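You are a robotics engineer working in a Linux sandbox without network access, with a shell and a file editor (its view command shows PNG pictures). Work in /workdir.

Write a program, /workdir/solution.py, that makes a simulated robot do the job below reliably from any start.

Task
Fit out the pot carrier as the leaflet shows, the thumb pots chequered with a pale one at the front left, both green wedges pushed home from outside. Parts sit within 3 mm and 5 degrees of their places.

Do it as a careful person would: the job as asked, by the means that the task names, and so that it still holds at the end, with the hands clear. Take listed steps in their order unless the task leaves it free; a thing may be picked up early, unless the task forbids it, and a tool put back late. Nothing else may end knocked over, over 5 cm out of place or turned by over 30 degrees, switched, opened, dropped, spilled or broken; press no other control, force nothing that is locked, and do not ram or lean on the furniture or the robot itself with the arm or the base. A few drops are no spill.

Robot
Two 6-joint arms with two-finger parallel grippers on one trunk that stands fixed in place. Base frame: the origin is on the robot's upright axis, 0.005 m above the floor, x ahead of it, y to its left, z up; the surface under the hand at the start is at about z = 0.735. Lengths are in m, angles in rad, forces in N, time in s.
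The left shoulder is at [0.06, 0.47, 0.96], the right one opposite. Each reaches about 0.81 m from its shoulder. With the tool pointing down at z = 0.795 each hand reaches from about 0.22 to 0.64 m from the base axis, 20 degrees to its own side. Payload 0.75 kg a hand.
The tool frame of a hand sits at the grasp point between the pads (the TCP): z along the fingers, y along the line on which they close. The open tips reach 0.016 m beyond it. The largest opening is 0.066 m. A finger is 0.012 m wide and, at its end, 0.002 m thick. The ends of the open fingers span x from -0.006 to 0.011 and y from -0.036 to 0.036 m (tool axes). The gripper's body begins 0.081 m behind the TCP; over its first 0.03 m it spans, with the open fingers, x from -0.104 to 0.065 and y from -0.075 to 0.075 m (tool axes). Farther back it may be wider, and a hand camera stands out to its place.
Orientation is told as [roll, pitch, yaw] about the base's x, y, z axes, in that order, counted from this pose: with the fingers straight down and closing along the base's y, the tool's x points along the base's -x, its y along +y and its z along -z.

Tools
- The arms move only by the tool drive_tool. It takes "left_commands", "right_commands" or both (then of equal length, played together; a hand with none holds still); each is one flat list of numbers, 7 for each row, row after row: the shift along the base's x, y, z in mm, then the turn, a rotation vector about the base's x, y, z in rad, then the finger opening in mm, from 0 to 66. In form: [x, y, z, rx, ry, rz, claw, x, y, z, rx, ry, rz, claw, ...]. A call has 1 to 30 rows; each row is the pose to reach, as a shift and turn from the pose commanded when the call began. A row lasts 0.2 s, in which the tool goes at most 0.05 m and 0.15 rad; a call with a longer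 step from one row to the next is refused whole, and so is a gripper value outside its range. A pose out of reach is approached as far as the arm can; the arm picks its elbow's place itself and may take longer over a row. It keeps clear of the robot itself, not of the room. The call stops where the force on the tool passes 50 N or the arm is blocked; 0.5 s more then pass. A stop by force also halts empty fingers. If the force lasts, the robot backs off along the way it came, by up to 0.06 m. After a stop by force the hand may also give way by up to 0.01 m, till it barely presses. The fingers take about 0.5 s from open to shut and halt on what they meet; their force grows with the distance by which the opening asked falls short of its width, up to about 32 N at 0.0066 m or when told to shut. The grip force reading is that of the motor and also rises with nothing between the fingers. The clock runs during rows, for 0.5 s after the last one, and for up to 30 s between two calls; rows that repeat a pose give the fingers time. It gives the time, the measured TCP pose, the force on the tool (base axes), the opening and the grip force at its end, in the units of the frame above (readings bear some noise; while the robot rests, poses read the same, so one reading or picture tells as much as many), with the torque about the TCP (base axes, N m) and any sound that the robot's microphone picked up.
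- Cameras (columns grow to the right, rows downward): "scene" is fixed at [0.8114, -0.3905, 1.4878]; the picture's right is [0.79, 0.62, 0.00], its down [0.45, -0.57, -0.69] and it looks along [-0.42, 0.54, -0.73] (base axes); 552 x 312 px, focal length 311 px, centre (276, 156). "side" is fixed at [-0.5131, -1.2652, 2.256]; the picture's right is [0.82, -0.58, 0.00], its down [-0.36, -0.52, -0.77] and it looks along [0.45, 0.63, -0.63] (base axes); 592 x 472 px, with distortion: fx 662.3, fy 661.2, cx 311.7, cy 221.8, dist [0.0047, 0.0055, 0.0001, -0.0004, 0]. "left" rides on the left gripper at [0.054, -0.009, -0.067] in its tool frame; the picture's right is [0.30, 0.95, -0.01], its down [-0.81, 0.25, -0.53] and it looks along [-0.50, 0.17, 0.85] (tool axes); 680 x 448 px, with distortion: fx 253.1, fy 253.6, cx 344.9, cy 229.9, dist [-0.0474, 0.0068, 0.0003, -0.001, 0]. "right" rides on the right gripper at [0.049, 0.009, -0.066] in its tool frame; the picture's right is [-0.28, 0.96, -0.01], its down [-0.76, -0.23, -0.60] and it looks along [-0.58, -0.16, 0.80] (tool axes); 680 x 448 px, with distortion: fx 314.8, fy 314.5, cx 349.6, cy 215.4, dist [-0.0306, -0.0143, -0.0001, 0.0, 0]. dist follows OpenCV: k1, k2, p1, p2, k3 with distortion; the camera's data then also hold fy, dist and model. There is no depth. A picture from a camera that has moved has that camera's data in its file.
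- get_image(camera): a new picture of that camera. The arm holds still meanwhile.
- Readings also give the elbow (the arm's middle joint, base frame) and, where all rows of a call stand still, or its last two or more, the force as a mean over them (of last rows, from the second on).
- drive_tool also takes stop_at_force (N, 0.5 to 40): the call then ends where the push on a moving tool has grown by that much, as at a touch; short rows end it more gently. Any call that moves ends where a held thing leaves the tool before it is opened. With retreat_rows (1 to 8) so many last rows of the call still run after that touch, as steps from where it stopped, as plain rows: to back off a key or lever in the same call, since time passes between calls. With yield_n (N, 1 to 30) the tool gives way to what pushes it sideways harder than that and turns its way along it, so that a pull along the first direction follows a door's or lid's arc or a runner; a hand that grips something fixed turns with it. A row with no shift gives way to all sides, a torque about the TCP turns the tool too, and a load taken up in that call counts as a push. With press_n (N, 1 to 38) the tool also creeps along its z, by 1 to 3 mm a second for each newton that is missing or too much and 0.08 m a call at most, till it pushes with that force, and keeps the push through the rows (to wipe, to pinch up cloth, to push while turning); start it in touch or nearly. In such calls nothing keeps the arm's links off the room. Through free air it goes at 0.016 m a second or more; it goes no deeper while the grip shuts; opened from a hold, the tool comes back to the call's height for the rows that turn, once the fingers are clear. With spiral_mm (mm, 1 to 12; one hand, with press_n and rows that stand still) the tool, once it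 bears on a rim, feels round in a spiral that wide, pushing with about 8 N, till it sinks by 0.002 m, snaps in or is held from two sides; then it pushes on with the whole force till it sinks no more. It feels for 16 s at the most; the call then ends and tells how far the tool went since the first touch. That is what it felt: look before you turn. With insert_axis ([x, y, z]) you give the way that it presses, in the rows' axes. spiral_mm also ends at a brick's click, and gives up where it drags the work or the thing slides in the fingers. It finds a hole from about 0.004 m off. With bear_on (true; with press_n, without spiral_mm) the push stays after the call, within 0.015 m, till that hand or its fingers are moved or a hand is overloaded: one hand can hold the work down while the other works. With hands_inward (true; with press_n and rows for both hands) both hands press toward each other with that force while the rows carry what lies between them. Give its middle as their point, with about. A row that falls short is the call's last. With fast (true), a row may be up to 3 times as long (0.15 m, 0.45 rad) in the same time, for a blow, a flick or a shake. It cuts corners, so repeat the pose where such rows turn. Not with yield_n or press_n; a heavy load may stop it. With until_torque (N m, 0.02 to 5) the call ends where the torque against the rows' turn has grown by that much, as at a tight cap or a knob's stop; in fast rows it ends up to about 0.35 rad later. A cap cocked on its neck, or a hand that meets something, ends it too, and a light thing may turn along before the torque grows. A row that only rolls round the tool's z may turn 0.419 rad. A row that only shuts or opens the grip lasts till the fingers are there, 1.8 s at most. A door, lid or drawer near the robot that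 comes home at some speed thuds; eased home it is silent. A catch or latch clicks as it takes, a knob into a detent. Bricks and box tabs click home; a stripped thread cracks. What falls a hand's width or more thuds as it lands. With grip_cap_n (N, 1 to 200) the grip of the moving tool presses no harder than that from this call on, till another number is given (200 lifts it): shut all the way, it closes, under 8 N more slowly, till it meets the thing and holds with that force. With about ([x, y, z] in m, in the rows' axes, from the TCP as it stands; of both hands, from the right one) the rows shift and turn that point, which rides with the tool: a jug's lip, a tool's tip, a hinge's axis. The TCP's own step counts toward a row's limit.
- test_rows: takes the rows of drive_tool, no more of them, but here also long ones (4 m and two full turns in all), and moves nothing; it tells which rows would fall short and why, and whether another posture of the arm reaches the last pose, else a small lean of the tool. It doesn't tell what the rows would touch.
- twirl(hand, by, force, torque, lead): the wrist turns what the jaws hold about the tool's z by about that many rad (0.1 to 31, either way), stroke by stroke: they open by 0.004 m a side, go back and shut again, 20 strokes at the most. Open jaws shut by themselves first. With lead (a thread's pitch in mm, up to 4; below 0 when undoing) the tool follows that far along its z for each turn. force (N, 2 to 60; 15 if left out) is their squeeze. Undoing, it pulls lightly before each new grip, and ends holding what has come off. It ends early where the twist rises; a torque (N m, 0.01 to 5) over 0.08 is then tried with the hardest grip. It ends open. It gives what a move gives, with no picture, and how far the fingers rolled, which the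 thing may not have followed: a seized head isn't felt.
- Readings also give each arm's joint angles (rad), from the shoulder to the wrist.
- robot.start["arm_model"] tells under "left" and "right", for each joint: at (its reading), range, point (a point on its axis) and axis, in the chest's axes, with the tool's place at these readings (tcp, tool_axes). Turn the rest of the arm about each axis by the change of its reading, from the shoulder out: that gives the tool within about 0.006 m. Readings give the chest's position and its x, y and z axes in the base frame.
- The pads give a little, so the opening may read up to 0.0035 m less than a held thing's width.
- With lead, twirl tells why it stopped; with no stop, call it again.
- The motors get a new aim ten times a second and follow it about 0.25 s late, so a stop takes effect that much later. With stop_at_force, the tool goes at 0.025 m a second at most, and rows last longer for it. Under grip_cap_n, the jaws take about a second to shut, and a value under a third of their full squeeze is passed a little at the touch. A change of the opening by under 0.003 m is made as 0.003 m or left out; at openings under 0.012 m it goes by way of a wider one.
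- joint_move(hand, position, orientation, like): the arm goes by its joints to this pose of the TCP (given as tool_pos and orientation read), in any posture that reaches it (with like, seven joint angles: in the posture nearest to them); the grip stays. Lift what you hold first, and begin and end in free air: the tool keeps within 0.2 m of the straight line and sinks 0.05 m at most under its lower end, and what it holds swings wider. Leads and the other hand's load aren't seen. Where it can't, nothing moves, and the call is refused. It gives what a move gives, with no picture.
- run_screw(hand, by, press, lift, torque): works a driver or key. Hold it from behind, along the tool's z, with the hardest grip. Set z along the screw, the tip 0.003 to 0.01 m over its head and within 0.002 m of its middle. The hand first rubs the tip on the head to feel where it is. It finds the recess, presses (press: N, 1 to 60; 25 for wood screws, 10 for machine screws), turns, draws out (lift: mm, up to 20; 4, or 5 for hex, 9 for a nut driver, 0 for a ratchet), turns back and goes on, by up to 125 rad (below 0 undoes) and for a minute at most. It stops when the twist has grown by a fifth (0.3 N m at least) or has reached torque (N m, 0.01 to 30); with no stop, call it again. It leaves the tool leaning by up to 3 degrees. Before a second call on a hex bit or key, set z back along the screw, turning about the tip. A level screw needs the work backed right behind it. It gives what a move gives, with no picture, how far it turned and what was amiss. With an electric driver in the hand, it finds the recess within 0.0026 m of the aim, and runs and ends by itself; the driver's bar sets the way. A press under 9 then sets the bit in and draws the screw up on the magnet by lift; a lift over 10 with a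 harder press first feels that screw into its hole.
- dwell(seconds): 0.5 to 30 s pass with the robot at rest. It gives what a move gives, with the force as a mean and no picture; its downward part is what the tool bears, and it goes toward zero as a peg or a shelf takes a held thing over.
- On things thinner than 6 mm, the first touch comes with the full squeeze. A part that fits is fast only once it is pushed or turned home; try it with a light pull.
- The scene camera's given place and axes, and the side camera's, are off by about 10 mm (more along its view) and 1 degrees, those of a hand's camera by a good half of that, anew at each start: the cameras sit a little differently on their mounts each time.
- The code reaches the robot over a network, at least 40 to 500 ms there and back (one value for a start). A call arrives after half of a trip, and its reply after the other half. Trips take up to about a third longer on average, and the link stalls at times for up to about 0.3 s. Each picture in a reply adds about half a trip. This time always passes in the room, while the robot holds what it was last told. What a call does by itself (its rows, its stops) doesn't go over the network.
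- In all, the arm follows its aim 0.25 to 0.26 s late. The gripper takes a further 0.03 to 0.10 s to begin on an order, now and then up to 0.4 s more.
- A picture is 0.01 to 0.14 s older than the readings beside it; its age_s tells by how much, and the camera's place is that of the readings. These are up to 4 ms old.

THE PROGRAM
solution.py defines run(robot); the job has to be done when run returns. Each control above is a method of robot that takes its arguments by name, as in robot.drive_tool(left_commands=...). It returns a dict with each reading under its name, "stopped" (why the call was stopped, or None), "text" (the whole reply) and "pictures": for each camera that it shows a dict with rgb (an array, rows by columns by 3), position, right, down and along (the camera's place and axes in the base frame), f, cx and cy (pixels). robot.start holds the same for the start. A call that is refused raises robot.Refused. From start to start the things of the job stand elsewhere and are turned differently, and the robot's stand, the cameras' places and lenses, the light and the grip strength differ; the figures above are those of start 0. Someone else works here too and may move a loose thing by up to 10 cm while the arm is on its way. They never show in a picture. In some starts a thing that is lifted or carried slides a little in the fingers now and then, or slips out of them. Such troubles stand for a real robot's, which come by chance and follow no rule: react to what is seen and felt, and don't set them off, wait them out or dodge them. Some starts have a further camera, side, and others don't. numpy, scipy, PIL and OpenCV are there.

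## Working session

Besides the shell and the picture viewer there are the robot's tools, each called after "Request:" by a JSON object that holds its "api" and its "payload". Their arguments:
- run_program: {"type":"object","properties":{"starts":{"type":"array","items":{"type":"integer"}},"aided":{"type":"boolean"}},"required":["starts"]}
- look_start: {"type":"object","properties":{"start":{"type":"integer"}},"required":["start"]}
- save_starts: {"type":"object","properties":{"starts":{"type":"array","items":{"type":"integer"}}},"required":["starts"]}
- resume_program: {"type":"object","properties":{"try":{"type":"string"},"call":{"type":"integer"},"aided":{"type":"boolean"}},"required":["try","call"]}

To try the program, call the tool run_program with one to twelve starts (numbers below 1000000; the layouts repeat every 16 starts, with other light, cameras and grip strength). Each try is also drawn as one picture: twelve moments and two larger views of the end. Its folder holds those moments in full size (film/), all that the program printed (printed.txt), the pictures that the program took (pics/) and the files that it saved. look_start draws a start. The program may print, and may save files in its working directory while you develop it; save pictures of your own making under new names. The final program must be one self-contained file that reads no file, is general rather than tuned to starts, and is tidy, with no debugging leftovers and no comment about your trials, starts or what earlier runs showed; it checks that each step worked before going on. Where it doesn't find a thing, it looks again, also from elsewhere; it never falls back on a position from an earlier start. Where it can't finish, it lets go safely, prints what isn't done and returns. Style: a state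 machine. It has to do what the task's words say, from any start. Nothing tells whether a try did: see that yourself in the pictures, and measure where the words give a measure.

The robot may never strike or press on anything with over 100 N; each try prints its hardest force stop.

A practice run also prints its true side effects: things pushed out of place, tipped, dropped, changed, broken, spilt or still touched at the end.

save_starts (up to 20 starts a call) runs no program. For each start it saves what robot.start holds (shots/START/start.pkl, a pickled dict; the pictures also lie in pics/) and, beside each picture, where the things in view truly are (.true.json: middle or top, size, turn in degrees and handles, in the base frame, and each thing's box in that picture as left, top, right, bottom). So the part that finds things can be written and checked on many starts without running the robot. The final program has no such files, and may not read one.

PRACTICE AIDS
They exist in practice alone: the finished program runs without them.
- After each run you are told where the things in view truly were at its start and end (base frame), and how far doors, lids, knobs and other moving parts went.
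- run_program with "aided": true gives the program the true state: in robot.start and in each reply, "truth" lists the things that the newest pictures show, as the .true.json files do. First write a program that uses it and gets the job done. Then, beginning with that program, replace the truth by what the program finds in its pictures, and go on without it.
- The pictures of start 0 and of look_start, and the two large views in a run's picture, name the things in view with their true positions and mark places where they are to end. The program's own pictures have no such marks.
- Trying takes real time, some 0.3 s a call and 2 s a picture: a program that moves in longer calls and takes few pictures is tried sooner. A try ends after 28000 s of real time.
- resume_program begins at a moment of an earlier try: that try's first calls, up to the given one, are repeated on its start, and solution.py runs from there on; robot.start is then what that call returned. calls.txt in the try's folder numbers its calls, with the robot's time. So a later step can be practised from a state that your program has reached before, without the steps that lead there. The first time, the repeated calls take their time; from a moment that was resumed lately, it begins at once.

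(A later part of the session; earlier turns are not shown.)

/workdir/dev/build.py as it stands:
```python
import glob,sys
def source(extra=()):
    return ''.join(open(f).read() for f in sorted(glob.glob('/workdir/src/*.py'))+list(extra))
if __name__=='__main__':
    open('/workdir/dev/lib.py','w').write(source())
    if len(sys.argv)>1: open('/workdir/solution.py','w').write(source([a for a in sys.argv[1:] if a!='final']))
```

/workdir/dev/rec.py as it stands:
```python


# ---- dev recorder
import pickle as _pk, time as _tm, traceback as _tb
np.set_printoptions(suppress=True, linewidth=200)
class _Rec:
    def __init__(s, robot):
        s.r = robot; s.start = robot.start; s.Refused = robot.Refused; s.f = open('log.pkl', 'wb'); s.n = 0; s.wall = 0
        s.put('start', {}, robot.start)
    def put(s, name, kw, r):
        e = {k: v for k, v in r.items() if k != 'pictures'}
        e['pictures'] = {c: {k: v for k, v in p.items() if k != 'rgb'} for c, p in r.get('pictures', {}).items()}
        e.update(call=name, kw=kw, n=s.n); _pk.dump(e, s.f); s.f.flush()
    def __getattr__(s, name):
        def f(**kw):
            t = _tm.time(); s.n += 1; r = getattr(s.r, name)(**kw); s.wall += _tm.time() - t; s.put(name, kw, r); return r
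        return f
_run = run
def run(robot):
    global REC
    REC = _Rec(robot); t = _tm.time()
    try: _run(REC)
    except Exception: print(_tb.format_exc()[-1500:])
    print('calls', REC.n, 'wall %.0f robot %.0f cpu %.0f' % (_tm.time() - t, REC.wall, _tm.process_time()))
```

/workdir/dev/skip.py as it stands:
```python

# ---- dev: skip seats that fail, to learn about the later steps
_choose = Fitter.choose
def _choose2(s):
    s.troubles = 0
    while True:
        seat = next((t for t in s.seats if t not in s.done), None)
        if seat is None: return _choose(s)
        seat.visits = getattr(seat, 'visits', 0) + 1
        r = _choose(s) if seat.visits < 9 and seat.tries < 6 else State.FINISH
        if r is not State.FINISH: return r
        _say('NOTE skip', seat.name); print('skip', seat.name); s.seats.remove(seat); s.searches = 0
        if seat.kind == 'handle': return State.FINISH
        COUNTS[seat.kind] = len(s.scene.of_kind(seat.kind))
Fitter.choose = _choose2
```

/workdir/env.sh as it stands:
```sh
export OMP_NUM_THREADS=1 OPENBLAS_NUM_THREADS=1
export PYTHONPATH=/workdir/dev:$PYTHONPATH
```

```bash
cd /workdir && . env.sh && wc -l src/*.py dev/*.py && python3 dev/build.py dev/hooks.py dev/skip.py dev/rec.py && ls
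```

```text
   250 src/a_geom.py
   204 src/b_parts.py
   271 src/c_vision.py
   347 src/d_world.py
   213 src/e_search.py
   132 src/e_space.py
   178 src/f_arms.py
   354 src/g_plan.py
   149 src/h_eyes.py
   524 src/i_job.py
    10 dev/alltruth.py
    64 dev/base0.py
    28 dev/bias.py
     6 dev/build.py
    19 dev/car1.py
    17 dev/car2.py
    15 dev/car3.py
    18 dev/dry.py
     8 dev/ed.py
    25 dev/ent.py
    13 dev/feeds.py
    22 dev/fing1.py
    20 dev/fing2.py
    31 dev/fing3.py
    14 dev/fv.py
    12 dev/grip1.py
    24 dev/grip2.py
    54 dev/hooks.py
    10 dev/hopsd.py
    19 dev/jv.py
    30 dev/kin1.py
    14 dev/ld.py
  2622 dev/lib.py
    89 dev/mfit.py
    12 dev/mont.py
    21 dev/ov.py
    34 dev/parts1.py
    12 dev/plot.py
    34 dev/pot1.py
    31 dev/pot2.py
    24 dev/rec.py
    18 dev/replay.py
    13 dev/rp.py
    15 dev/skip.py
    26 dev/t_car.py
    24 dev/t_ekf.py
    21 dev/t_find.py
    16 dev/t_fing.py
    15 dev/t_force.py
    14 dev/t_fric.py
    20 dev/t_grip.py
    13 dev/t_grip2.py
    17 dev/t_grip3.py
    20 dev/t_ik.py
    13 dev/t_ik2.py
    12 dev/t_ik3.py
    21 dev/t_mask.py
    25 dev/t_met.py
    11 dev/t_met2.py
    18 dev/t_miss.py
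    15 dev/t_one.py
    11 dev/t_ov.py
    38 dev/t_plan.py
    25 dev/t_play.py
    13 dev/t_scenes.py
    14 dev/t_shade.py
     8 dev/t_show.py
    14 dev/t_sign.py
    18 dev/t_sign2.py
    25 dev/t_stand.py
    12 dev/top.py
    29 dev/tr.py
    15 dev/tv.py
     9 dev/v4.py
    18 dev/why.py
    18 dev/x_body.py
    24 dev/x_hop.py
    30 dev/x_survey.py
  6642 total
dev
env.sh
pics
runs
scenes
shots
snaps.pkl
solution.py
src
start0
trace.txt
v
```

```bash
cd /workdir && cat src/i_job.py
```

```text
# ---------------------------------------------------------------- the job

class State(enum.Enum):
    SURVEY = "survey"
    CHOOSE = "choose"
    SEARCH = "search"
    APPROACH = "approach"
    GRIP = "grip"
    TOW = "tow"
    LIFT = "lift"
    CARRY = "carry"
    SET_DOWN = "set_down"
    ENTER = "enter"
    FEED = "feed"
    RELEASE = "release"
    CHECK = "check"
    RECOVER = "recover"
    REVIEW = "review"
    FINISH = "finish"
    END = "end"


class Fitter:
    """The state machine: each state is a method that returns the next state."""

    def __init__(self, robot):
        self.robot, self.scene = robot, Scene(robot.start)
        self.arms = {hand: Arm(robot, self.scene, hand) for hand in self.scene.hands.values()}
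        self.eyes = Eyes(self.scene, self.arms)
        self.carrier = self.carrier_place = self.seat = self.move = self.watcher = None
        self.seats, self.done, self.reviewed, self.last_seen = [], set(), set(), None
        self.dither, self.random = np.zeros(6), np.random.default_rng(0)
        self.troubles = self.searches = self.returns = 0

    def run(self):
        state = State.SURVEY
        while state is not State.END:
            try:
                state = getattr(self, state.value)()
            except (Trouble, self.robot.Refused) as trouble:
                state = self.after_trouble(state, trouble)
        undone = [seat.name for seat in self.seats if seat not in self.done]
        if undone or not self.seats:
            print("Not done:", ", ".join(undone) or "everything, as the carrier wasn't found")
        else:
            print("The pot carrier is fitted out.")

    def after_trouble(self, state, trouble):
        print(f"{state.value}: {trouble}")
        self.troubles += 1
        if state is State.FINISH:
            return State.END
        return State.RECOVER if self.troubles < 25 else State.FINISH

    # ------------------------------------------------------------ helpers

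    @property
    def arm(self):
        return self.arms[self.move.hand]

    @property
    def holding(self):
        return self.move is not None and self.scene.held_by(self.move.hand) is not None

    def loose_parts(self, seat):
        parts = [part for part in self.scene.of_kind(seat.kind)
                 if all(part is not other.part for other in self.seats)]
        if seat.pale is None or not parts:
            return parts
        shades = {pot: np.median(pot.shades) for pot in self.scene.of_kind("pot") if pot.shades}
        middle = np.mean(np.percentile(list(shades.values()), (20, 80)))
        return [pot for pot in parts if pot in shades and (shades[pot] > middle) == seat.pale]

    def errors(self, part, seat):
        """How far the part's leading corners are beside their way in, and have yet to go."""
        corners = np.array(list(itertools.product(*zip(part.solid.low, part.solid.high))))
        home = seat.nearest(part.place, self.scene.scale)
        goals = apply(home, corners * self.scene.scale)
        leading = (goals - goals.mean(0)) @ seat.way < 0
        apart = (apply(part.place, corners * self.scene.scale) - goals)[leading]
        to_go = apart @ seat.way
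        return np.abs((apart - np.outer(to_go, seat.way)) @ home[:3, :3]).max(), to_go.max()

    def beside(self):
        return self.errors(self.move.part, self.move.seat)[0]

    def way_left(self):
        return self.errors(self.move.part, self.move.seat)[1]

    def has_entered(self):
        seat = self.move.seat
        return self.beside() < 8 * MM and self.way_left() < seat.entry * self.scene.scale - 2.2 * MM

    def is_home(self, part, seat, slack=1.0):
        scale = self.scene.scale
        middle = pose(part.solid.middle * scale)
        error = offset(seat.nearest(part.place, scale) @ middle, part.place @ middle)
        return (np.linalg.norm(error[:3]) < 1.9 * MM * slack
                and np.linalg.norm(error[3:]) < 3.6 * DEG * slack
                and self.errors(part, seat)[1] < 2.2 * MM * slack)

    def tool_at_part(self, height):
        tool = self.move.grip.tool(self.move.part.place, self.move.slack)
        return shifted(tool, rise_of(tool) * height)

    def tool_for(self, height):
        """The tool's pose with the held part that far from home."""
        seat, part = self.move.seat, self.move.part
        home = nudged(seat.places(self.scene.scale)[self.move.twin], self.dither)
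        off_the_bottom = UP * (1 - seat.way[2]) * MM
        return shifted(home, seat.way * height + off_the_bottom) @ inv(part.local)

    def off_aim(self, height):
        """How far the held part's ends are beside where they are aimed."""
        part = self.move.part
        ends = np.outer((-1, 1), part.solid.high * (1, 0, 0))
        apart = apply(self.tool_for(height) @ part.local, ends) - apply(part.place, ends)
        return np.linalg.norm(apart[:, :2], axis=1).max()

    def hover(self, height, near):
        """Hops to that far from home until the arm has learnt to come near enough."""
        for tries in range(5):
            self.arm.hop(self.tool_for(height))
            self.watch()
            too_high = (self.move.hand.place - self.tool_for(height))[2, 3]
            if max(self.off_aim(height), abs(too_high) / 2) < near * (1 + 0.4 * tries):
                return
        raise Trouble(f"the arm doesn't hold the {self.move.part.kind} steady")

    def try_elsewhere(self):
        """Shifts and turns the aim a little, in case the pictures mislead."""
        x, y, turn = self.random.uniform(-0.7, 0.7, 3) * MM
        self.dither = np.array([x, y, 0, 0, 0, 0.6 * turn / self.move.part.solid.radius])

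    def part_has_moved(self):
        way = offset(self.move.start, self.move.part.place)
        return np.linalg.norm(way[:3]) > 0.01 or np.linalg.norm(way[3:]) > 10 * DEG

    def has_slid(self, slack):
        way = offset(self.move.hold, inv(self.move.part.local) @ AT_PINCH) / slack
        return np.linalg.norm(way[:3]) > 3 * MM or np.linalg.norm(way[3:]) > 2.5 * DEG

    def check_hold(self):
        move = self.move
        if move.hand.gap < max(move.grip.width - 0.009, 0.0008):
            self.lose(move.part)
            raise Trouble(f"the {move.part.kind} is not in the fingers")

    def unseat(self, part):
        for seat in self.seats:
            if seat.part is part:
                seat.part = None
                self.done.discard(seat)

    def lose(self, part):
        self.unseat(part)
        self.last_seen = part.place[:3, 3]
        if part is not self.carrier:
            self.scene.remove(part)

    def post_watcher(self):
        """Takes the other hand to where its camera sees the part go in."""
        move, seat, other = self.move, self.move.seat, self.scene.other_hand(self.move.hand)
        entering = self.tool_for(seat.entry / 2) @ move.part.local
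        keep_off = [shape for height in (0, seat.entry + 0.05)
                    for shape in self.arm.shapes(self.tool_for(height))]
        posted = seat.tight and self.eyes.go_see_part(other, move.part, entering, 0.22, 55,
                                                      keep_off=keep_off)
        self.watcher = other if posted else None

    def watch(self):
        """Measures the part against its seat, from its own hand and from the other."""
        part, base = self.move.part, self.move.seat.parent
        if self.holding:
            self.check_hold()
            self.scene.loosen(part, jolt(part) / 25 ** 2)
        self.scene.loosen(self.carrier, jolt(self.carrier) / 20 ** 2)
        bases = [base] if base in self.scene.bodies else []
        self.eyes.look(self.move.hand, *bases, part, second=self.watcher)
        if self.holding and bases and (base.misses or part.misses > 1):
            raise Trouble(f"the {part.kind} can't be seen against the {base.kind}")
        if self.holding and self.has_slid(3):
            raise Trouble(f"the {part.kind} has slid in the fingers")

    def let_go(self):
        """Takes the load off the arm, opens the fingers and draws them up; where the part was."""
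        move, arm = self.move, self.arm
        arm.follow([move.hand.read], touching=True)
        place = move.part.place
        arm.set_claw(min(OPEN, max(move.grip.width, move.hand.gap) + LET_GO))
        arm.glide(shifted(move.hand.place, UP * 0.04), 0.01)
        return place

    def replan_put(self, give_up):
        """Fits the move to how the part now sits in the fingers; if need be it is set aside."""
        move, scene = self.move, self.scene
        planner, grip = Planner(scene, move.part), copy.copy(move.grip)
        grip.local = inv(move.part.local)
        move.hold = grip.local @ AT_PINCH
        seats = [] if give_up else [move.seat]
        if move.part.kind == "sign":
            seats += [Seat("stand", "sign", stand, pose(UP * STAND_FLOOR * MM),
                           [STAND_HIGH - STAND_FLOOR]) for stand in scene.of_kind("stand")]
        for seat in seats:
            twin = planner.put(move.hand, grip, seat, lenient=True)[1]
            if twin is not None:
                move.seat, move.twin = seat, twin
                return
        stop = planner.best_stop({(move.hand, grip): 0})[1]
        if stop is None:
            raise Trouble(f"there is no place to set the {move.part.kind} down")
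        move.seat, move.twin = stop, 0

    def set_down_here(self):
        """Lowers the held part onto whatever is under it, and lets go."""
        hand, part = self.move.hand, self.move.part
        others, tool = self.scene.shapes([part]), hand.place
        while room_for(self.scene, self.arm.shapes(tool), others, 0.002) > 0.001:
            tool = shifted(tool, -UP * 0.002)
        self.arm.glide(tool, touching=True)
        self.let_go()
        self.lose(part)

    # ------------------------------------------------------------ states

    def survey(self):
        """Looks the table over and finds the carrier and the parts."""
        scene, pictures = self.scene, []
        with scene.looking_back():
            for name, hand in scene.hands.items():
                picture = scene.take_in(hand, self.robot.start["pictures"][name])
                scene.see_fingers(picture)
                hand.table_hue = picture.table_hue
                pictures.append(picture)
        self.eyes.map_ground(pictures)
        for scatter in (0, 0.04, 0.08):
            pictures += self.eyes.scan_table(scatter)
            with scene.looking_back():
                self.carrier = find_carrier(scene, pictures)
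            if self.carrier:
                self.eyes.settle(pictures)
                self.eyes.find_missing(pictures)
                self.seats, self.carrier_place = leaflet_steps(self.carrier), self.carrier.place
                return State.CHOOSE
        return State.FINISH

    def choose(self):
        """Plans the next move toward the first step of the leaflet that isn't done."""
        seat = self.seat = next((seat for seat in self.seats if seat not in self.done), None)
        if self.carrier.misses > 1:
            return State.SEARCH
        if (seat is None or seat.kind == "handle") and not self.done <= self.reviewed:
            return State.REVIEW
        if seat is None:
            return self.choose_way_back()
        if len(self.scene.of_kind(seat.kind)) < COUNTS[seat.kind]:
            return State.SEARCH
        self.searches = 0
        parts = [seat.part] if seat.part else self.loose_parts(seat)
        self.move = plan_move(self.scene, parts, seat)[1] if parts else None
        seat.tries += 1
        if self.move is None or seat.tries > 10:
            print(f"There is no way left to fit the {seat.name}.")
            return State.FINISH
        return State.APPROACH

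    def choose_way_back(self):
        """Has the carrier slid back if it has come far from where it stood."""
        way = offset(self.carrier.place, self.carrier_place)
        self.returns += 1
        if self.returns > 3 or (np.hypot(*way[:2]) < 0.038 and abs(way[5]) < 23 * DEG):
            return State.FINISH
        places = [nudged(self.carrier.place, way * share) for share in (0.8, 1)]
        self.move = best_of(plan_tows(self.scene, self.carrier, places))[1]
        return State.APPROACH if self.move else State.FINISH

    def search(self):
        """Looks for what is missing, first round where it was last seen, then everywhere."""
        self.searches += 1
        if self.searches > 6:
            print("A part is nowhere to be seen.")
            return State.FINISH
        near, self.last_seen, before = self.last_seen, None, self.carrier.place
        if self.carrier.misses > 1:
            pictures = self.eyes.scan_round(before[:3, 3])
            with self.scene.looking_back():
                if not refind_carrier(self.scene, pictures, self.carrier):
                    return State.SEARCH
            self.carrier_place = self.carrier.place @ inv(before) @ self.carrier_place
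            self.eyes.map_ground(pictures)
        else:
            self.eyes.find_missing(self.eyes.scan_table(0.04) if near is None
                                   else self.eyes.scan_round(near))
        return State.CARRY if self.holding else State.CHOOSE

    def approach(self):
        """Brings the open hand over the part, and sees that this is still there."""
        move, arm = self.move, self.arm
        hand, part = move.hand, move.part
        self.eyes.make_room(hand)
        self.watcher, self.dither = None, np.zeros(6)
        arm.open_aloft(move.opening)
        arm.go_above(self.tool_at_part(0.03))
        self.eyes.look(hand, part, wide=True)
        if not (part.parent.seen if part.seen is None else part.seen):
            if not self.eyes.inspect(hand, part, 1):
                self.lose(part)
                raise Trouble(f"the {part.kind} is no longer where it was")
            arm.open_aloft(move.opening)
        if self.part_has_moved():
            return State.CHOOSE
        arm.reach(self.tool_at_part(0.03))
        return State.GRIP

    def grip(self):
        """Takes the fingers down round the part by sight, and shuts them."""
        move, arm = self.move, self.arm
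        for tries in range(9):
            self.eyes.look(move.hand, move.part)
            if move.part.misses or move.part.parent.misses or self.part_has_moved():
                raise Trouble(f"the {move.part.kind} has moved")
            goal = self.tool_at_part(0) @ AT_PINCH
            height = (move.hand.place @ AT_PINCH - goal)[:3, 3] @ rise_of(goal)
            miss = np.abs(offset(self.tool_at_part(height) @ AT_PINCH, move.hand.place @ AT_PINCH)[:3])
            ease = MM * (1 + max(0, tries - 2) / 3)
            if abs(height) < 1.7 * ease and (miss < np.array([2, 1.4, 2]) * ease).all():
                arm.set_claw(0)
                return State.TOW if move.towed else State.LIFT
            astride = (miss < np.array([4, 2.2, 4]) * (ease + MM * (height < 0.01))).all()
            arm.glide(self.tool_at_part(0 if astride else 0.025), 0.008)
        raise Trouble(f"the fingers don't get round the {move.part.kind}")

    def tow(self):
        """Draws the part over the table."""
        move, scene, part = self.move, self.scene, self.move.part
        start, goal = part.place, move.seat.places(scene.scale)[0]
        hold = inv(start) @ move.hand.place
        steps = int(np.linalg.norm(((goal - start) @ hold)[:3, 3]) / 0.02) + 1
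        for step in range(steps):
            before = move.hand.place
            self.arm.glide(between(start, goal, (step + 1) / steps) @ hold, 0.004, touching=True)
            motion = move.hand.place @ inv(before)
            guess = pose((*(motion @ part.place)[:2, 3], start[2, 3]),
                         rot_z(yaw_of(motion)) @ part.place[:3, :3])
            scene.put(part, scene.table, guess, jolt(part))
            self.eyes.look(move.hand, part)
        self.let_go()
        scene.loosen(part, jolt(part))
        self.eyes.inspect(move.hand, part, 1)
        if part is self.carrier:
            self.reviewed.clear()
        return State.CHOOSE

    def lift(self):
        """Lifts the part and sees how it sits in the fingers; one that is in its seat stays."""
        move, scene = self.move, self.scene
        hand, part, seat = move.hand, move.part, move.seat
        in_seat = seat.part is part and self.has_entered()
        way_out = next((each.way for each in self.seats if each.part is part), UP)
        miss = offset(self.tool_at_part(0) @ AT_PINCH, hand.place @ AT_PINCH) * (1, 0, 1, 0, 1, 0)
        squared = nudged(hand.place @ AT_PINCH, -miss) @ inv(move.grip.local @ AT_PINCH)
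        unsquared = offset(squared, part.place) * 0.3
        self.unseat(part)
        scene.put(part, hand, squared, np.outer(unsquared, unsquared))
        scene.loosen(part, jolt(part) / 6 + about_pinch(part, doubt(0.12, 0.25)))
        self.check_hold()
        if in_seat:
            move.twin = seat.twin_of(part.place)
            self.post_watcher()
            self.watch()
            return State.FEED if seat.tight else State.ENTER
        self.arm.glide(shifted(hand.place, way_out * 0.04), 0.01, touching=True)
        self.check_hold()
        self.eyes.look(hand, part)
        return State.CARRY

    def carry(self):
        """Brings the part to just before its seat."""
        move, arm = self.move, self.arm
        self.replan_put(give_up=move.troubles > 1)
        seat, self.dither = move.seat, np.zeros(6)
        clear = seat.entry + 0.018
        arm.go_above(self.tool_for(clear))
        self.check_hold()
        self.eyes.look(move.hand, self.carrier, move.part, wide=True)
        if seat.parent.misses:
            self.eyes.inspect(move.hand, seat.parent, 1)
            raise Trouble(f"the {seat.parent.kind} has moved")
        if self.has_slid(1):
            return State.CARRY
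        self.post_watcher()
        for tries in range(4):
            arm.reach(shifted(self.tool_for(clear), UP * (1 - seat.way[2]) * 0.012))
            self.watch()
            if self.off_aim(clear) < (4 + tries) * MM:
                return State.ENTER if seat.tight else State.SET_DOWN
        raise Trouble(f"the arm doesn't bring the {move.part.kind} to its place")

    def set_down(self):
        """Lowers the part onto its place, and tries again until it stands right."""
        move, seat = self.move, self.move.seat
        for tries in range(6):
            self.hover(5 * MM, 2 * MM if seat is self.seat else 5 * MM)
            self.arm.hop(self.tool_for(-(1.2 + 0.4 * tries) * MM), touching=True)
            self.watch()
            if self.way_left() < (1.3 + 0.4 * tries) * MM:
                if seat is not self.seat or self.is_home(move.part, seat, 0.7 + 0.1 * tries):
                    return State.RELEASE
        raise Trouble(f"the {move.part.kind} doesn't come down on its place")

    def enter(self):
        """Lines the part up and dips it into its seat, again and again till it is in."""
        move, seat = self.move, self.move.seat
        gate = seat.entry * self.scene.scale
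        for tries in range(7):
            if tries > 1:
                self.try_elsewhere()
            self.hover(gate + 4 * MM, 0.9 * MM)
            if seat.way[2] < 0.5:
                return State.FEED
            self.arm.hop(self.tool_for(gate - 5 * MM), touching=True)
            self.watch()
            if self.has_entered():
                return State.FEED
        raise Trouble(f"the {move.part.kind} won't go in")

    def feed(self):
        """Pushes the part home by steps, and eases off where it sticks."""
        gates, stalls = self.move.seat.gates * self.scene.scale, 0
        while (left := self.way_left()) > 0.8 * MM and stalls < 5:
            height = max(left - (0.008 if stalls else 0.016), -1.5 * MM,
                         *(gate - 6 * MM for gate in gates if gate < left + 1.5 * MM))
            self.arm.glide(self.tool_for(height), 0.004, touching=True)
            self.watch()
            if self.way_left() > 0.7 * left + 0.3 * height:
                if self.way_left() < 1.6 * MM:
                    break
                stalls += 1
                self.try_elsewhere()
                self.arm.glide(self.tool_for(self.way_left() + 2.5 * MM), touching=True)
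                self.watch()
        if not self.has_entered():
            raise Trouble(f"the {self.move.part.kind} won't go in")
        return State.RELEASE

    def release(self):
        move, scene, place = self.move, self.scene, self.let_go()
        sunk = (move.seat.nearest(place, scene.scale) - place)[2, 3]
        scene.put(move.part, move.seat.parent, shifted(place, UP * max(0, sunk)),
                  doubt((0.2, 0.2, 0.6), 0.3))
        move.seat.part = move.part
        for body in scene.bodies:
            if body is move.part or body.parent is self.carrier:
                scene.loosen(body, jolt(body) / (5 if body is move.part else 20))
        return State.CHECK

    def check(self):
        """Sees whether the part sits in its place, from more sides where one look leaves doubt."""
        seat, part = self.move.seat, self.move.part
        self.watch()
        if seat is self.seat:
            self.done.add(seat)
            self.reviewed.discard(seat)
            if not (part.seen and self.is_home(part, seat, 0.85)):
                self.look_closer(self.move.hand, seat)
        return State.CHOOSE

    def look_closer(self, hand, seat, slack=1.0):
        self.done.discard(seat)
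        self.eyes.make_room(hand)
        if not self.eyes.inspect(hand, seat.part, 2):
            self.lose(seat.part)
            raise Trouble(f"the {seat.name} doesn't show in its seat")
        if self.is_home(seat.part, seat, slack):
            self.done.add(seat)

    def recover(self):
        """Backs the hands out after trouble; a held part gets another try or is set aside."""
        move = self.move
        if self.holding:
            move.troubles += 1
            if move.troubles > 4:
                self.set_down_here()
            else:
                back = move.seat.entry + 0.02 - self.way_left()
                if back > 0 and self.beside() < 0.02:
                    self.arm.glide(shifted(move.hand.place, move.seat.way * back), touching=True)
                self.arm.rise()
                self.eyes.make_room(move.hand)
                self.check_hold()
                self.eyes.look(move.hand, self.carrier, move.part, wide=True)
                return State.SEARCH if self.carrier.misses > 1 else State.CARRY
        for arm in self.arms.values():
            if arm.claw < arm.hand.gap - 0.002:
                arm.set_claw(min(OPEN, arm.hand.gap + LET_GO))
            arm.rise()
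        return State.CHOOSE if self.seats else State.SURVEY

    def review(self):
        """Looks over what stands out of the carrier, and takes back any step that has not held."""
        hand = self.eyes.nearest_hand(self.carrier.place[:3, 3])
        seats = [seat for seat in self.seats if seat in self.done and "divider" not in seat.kind]
        self.reviewed = set(self.done)
        self.eyes.make_room(hand)
        self.eyes.inspect(hand, self.carrier, 2, [seat.part for seat in seats])
        for seat in seats:
            if seat.part.misses or not self.is_home(seat.part, seat, 1.15):
                self.look_closer(hand, seat, 1.2)
        return State.CHOOSE

    def finish(self):
        if self.holding:
            self.set_down_here()
        for arm in self.arms.values():
            arm.rise()
        for arm in self.arms.values():
            arm.park()
        return State.END


def run(robot):
    Fitter(robot).run()
```

```bash
cd /workdir && cat src/f_arms.py
```

```text
# ---------------------------------------------------------------- moving the arms

OPEN = 0.066
OVER_ALL = 0.18
SWING = np.array([0.008, 0, 0.012, 0.012, 0, 0.016])
MOST_LAG = np.array([0.04, 0.06, 0.06, 0.2, 0.08, 0.2])


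class Trouble(Exception):
    """A step didn't work out."""


class Arm:
    """Drives one hand. Poses are true ones, unless they are called readings or aims."""

    def __init__(self, robot, scene, hand):
        self.robot, self.scene, self.hand, self.chain = robot, scene, hand, hand.chain
        self.aim, self.claw, self.lag, self.fell_short = hand.read, OPEN, np.zeros(6), False
        self.rest = pose(self.chain.shoulder * (1, 0.85, 1) + (0.24, 0, 0.08), DOWN)

    def send(self, aims, **options):
        """Plays the aims row by row; False if the arm was stopped."""
        while aims:
            aims = self.rows_through(aims)
            batch, aims = aims[:30], aims[30:]
            rows = [[*(aim[:3, 3] - self.aim[:3, 3]) / MM,
                     *rot_log(aim[:3, :3] @ self.aim[:3, :3].T), self.claw / MM] for aim in batch]
            options[self.hand.name + "_commands"] = np.ravel(rows).tolist()
            reply = self.robot.drive_tool(**options)
            for name, hand in self.scene.hands.items():
                hand.gap = reply[name + "_finger_gap"]
                self.scene.set_reading(hand, read_pose(reply, name))
            self.fell_short = reply["stopped"] or "out of reach" in reply["text"]
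            self.aim = self.hand.read if self.fell_short else batch[-1]
            if reply["stopped"]:
                return False
        return True

    def rows_through(self, aims):
        """The aims, with more put between them where a step is too long for one row."""
        rows = []
        for a, b in zip([self.aim] + aims, aims):
            way = offset(a, b)
            count = int(max(np.linalg.norm(way[:3]) / 0.048, np.linalg.norm(way[3:]) / 0.145)) + 1
            rows += [between(a, b, (k + 1) / count) for k in range(count)]
        return rows

    def play(self, q):
        """How far each joint's aim must lead it before friction lets it move."""
        reach = np.hypot(*(self.chain.tool(q)[:2, 3] - self.chain.shoulder[:2]))
        return np.array([2.3, 1 + 27 * reach, 4, 1.2, 2, 2]) / 1000

    def aim_for(self, q, push):
        return self.chain.drawn_in(self.chain.tool(q + self.lag + self.play(q) * push), 0.603)

    def learn_lag(self, wanted, gain):
        if not self.fell_short:
            self.lag = np.clip(self.lag + gain * (wanted - self.hand.q), -MOST_LAG, MOST_LAG)

    def follow(self, readings, touching=False, **options):
        """Goes through the readings, with each joint's aim led by its play and its lag."""
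        path = np.array([self.hand.q] + [self.chain.joints(r) for r in readings])
        steps = np.diff(path, axis=0)
        pushes = np.clip(np.r_[steps[:1], steps] / 0.002, -1, 1)
        aims = [self.aim_for(q, push) for q, push in zip(path, pushes)]
        if not self.send(aims, **options):
            return False
        if not touching:
            self.learn_lag(path[-1], 0.8 if np.abs(steps).sum() > 0.3 else 0.4)
        return True

    def glide(self, goal, step=0.012, **options):
        """Goes straight to a pose."""
        return self.follow(self.line(self.hand.place, goal, step) or [self.hand.read], **options)

    def hop(self, goal, touching=False):
        """Comes down onto a pose with every joint arriving from the same side as ever.

        Friction then leaves the same error each time, which the lag makes up for.
        """
        hand = self.hand
        path = np.array([self.chain.joints(hand.reading_for(shifted(goal, UP * height * MM)))
                         for height in (13, 13, 13, 13, 13, 13, 8, 4, 0)])
        down = np.clip((path[-1] - path[0]) / 0.002, -1, 1) * (0, 1, 1, 0, 1, 0)
        path[2:4] += SWING
        if not self.send([self.aim_for(q, down if k > 3 else -down) for k, q in enumerate(path)]):
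            raise Trouble(f"the {hand.name} arm was stopped on its way down")
        if not touching:
            miss = np.linalg.norm((goal - hand.place)[:3, 3])
            self.learn_lag(path[-1], 0.9 if miss > 1.2 * MM else 0.55)

    def shapes(self, tool):
        held = self.scene.held_by(self.hand)
        load = [self.scene.shape(held, tool @ held.local)] if held else []
        return self.chain.shapes(tool, max(self.hand.gap, self.claw)) + load

    def _way_to(self, goal):
        """Readings along the lowest way that is free: up, across by the joints, and down."""
        scene, hand, chain = self.scene, self.hand, self.chain
        things, arm = scene.shapes([scene.held_by(hand)]), scene.other_hand(hand).shapes()
        ends = [hand.place, goal]

        def room(tool):
            shapes = self.shapes(tool)
            return min(room_for(scene, shapes, things, 0.03), clearance(shapes, arm, 0.045) / 1.5)

        def wanted(tool):
            ways = [np.linalg.norm((tool - end)[:2, 3]) + 0.1 * np.linalg.norm(offset(tool, end)[3:])
                    for end in ends]
            return min(0.028, *(0.7 * r - 0.002 + 0.3 * way for r, way in zip(rooms, ways)))

        rooms = [room(end) for end in ends]
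        far = np.linalg.norm((goal - hand.place)[:2, 3]) > 0.07
        least = max(self.above(end)[2, 3] for end in ends) if far else min(goal[2, 3], hand.place[2, 3])
        pulls = [(self.rest - end)[:3, 3] * (0.4, 0.4, 0) for end in ends]
        for drawn, height in itertools.product(((0, 0), (1, 0), (0, 1), (1, 1)),
                                               least + np.array([0, 0.03, 0.06, 0.11, 0.17, 0.24])):
            tops = [shifted(end, UP * max(0, height - end[2, 3]) + pull * share)
                    for end, pull, share in zip(ends, pulls, drawn)]
            a, b = (chain.joints(chain.within_reach(hand.reading_for(top), 0.595)) for top in tops)
            count = int(np.abs((b - a) * (2, 2, 2, 1, 1, 1)).max() / 0.12) + 1
            way = (self.line(ends[0], tops[0], 0.03)
                   + [chain.tool(q) for q in np.linspace(a, b, count + 1)[1:]]
                   + self.line(tops[1], ends[1], 0.03))
            if all(room(tool) >= wanted(tool) for tool in map(hand.true_pose, way)):
                return way
        return None

    def line(self, start, goal, step):
        way = offset(start, goal)
        count = int(np.ceil((np.linalg.norm(way[:3]) + 0.15 * np.linalg.norm(way[3:])) / step - 1e-6))
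        return [self.chain.within_reach(self.hand.reading_for(between(start, goal, (k + 1) / count)))
                for k in range(count)]

    def travel(self, goal):
        """Goes through free air; False if no way is free."""
        way = self._way_to(goal)
        if way and not self.follow(way):
            raise Trouble(f"the {self.hand.name} arm was stopped on its way")
        return way is not None

    def reach(self, goal):
        if not self.travel(goal):
            raise Trouble(f"the {self.hand.name} arm has no free way")

    def above(self, tool):
        """The pose over this one at which the hand and its load are higher than any part."""
        lowest = min(shape.corners()[:, 2].min() for shape in self.shapes(tool))
        lift = max(0, self.scene.table_z + OVER_ALL - lowest)
        return self.chain.within_reach(shifted(tool, UP * lift), 0.585)

    def rise(self):
        top = self.above(self.hand.place)
        if top[2, 3] > self.hand.place[2, 3] + 0.015:
            self.glide(top, 0.03)

    def go_above(self, goal):
        self.reach(self.above(goal))

    def park(self):
        if np.linalg.norm(offset(self.hand.place, self.rest)) > 0.1:
            self.reach(self.rest)

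    def open_aloft(self, opening):
        """Has the fingers go to this opening during the next move, once they are in free air."""
        if opening > self.claw:
            self.rise()
        self.claw = opening

    def set_claw(self, opening):
        self.claw = opening
        self.send([self.aim] * 4)

    def snap(self):
        name = self.hand.name
        return self.scene.take_in(self.hand, self.robot.get_image(camera=name)["pictures"][name])
```

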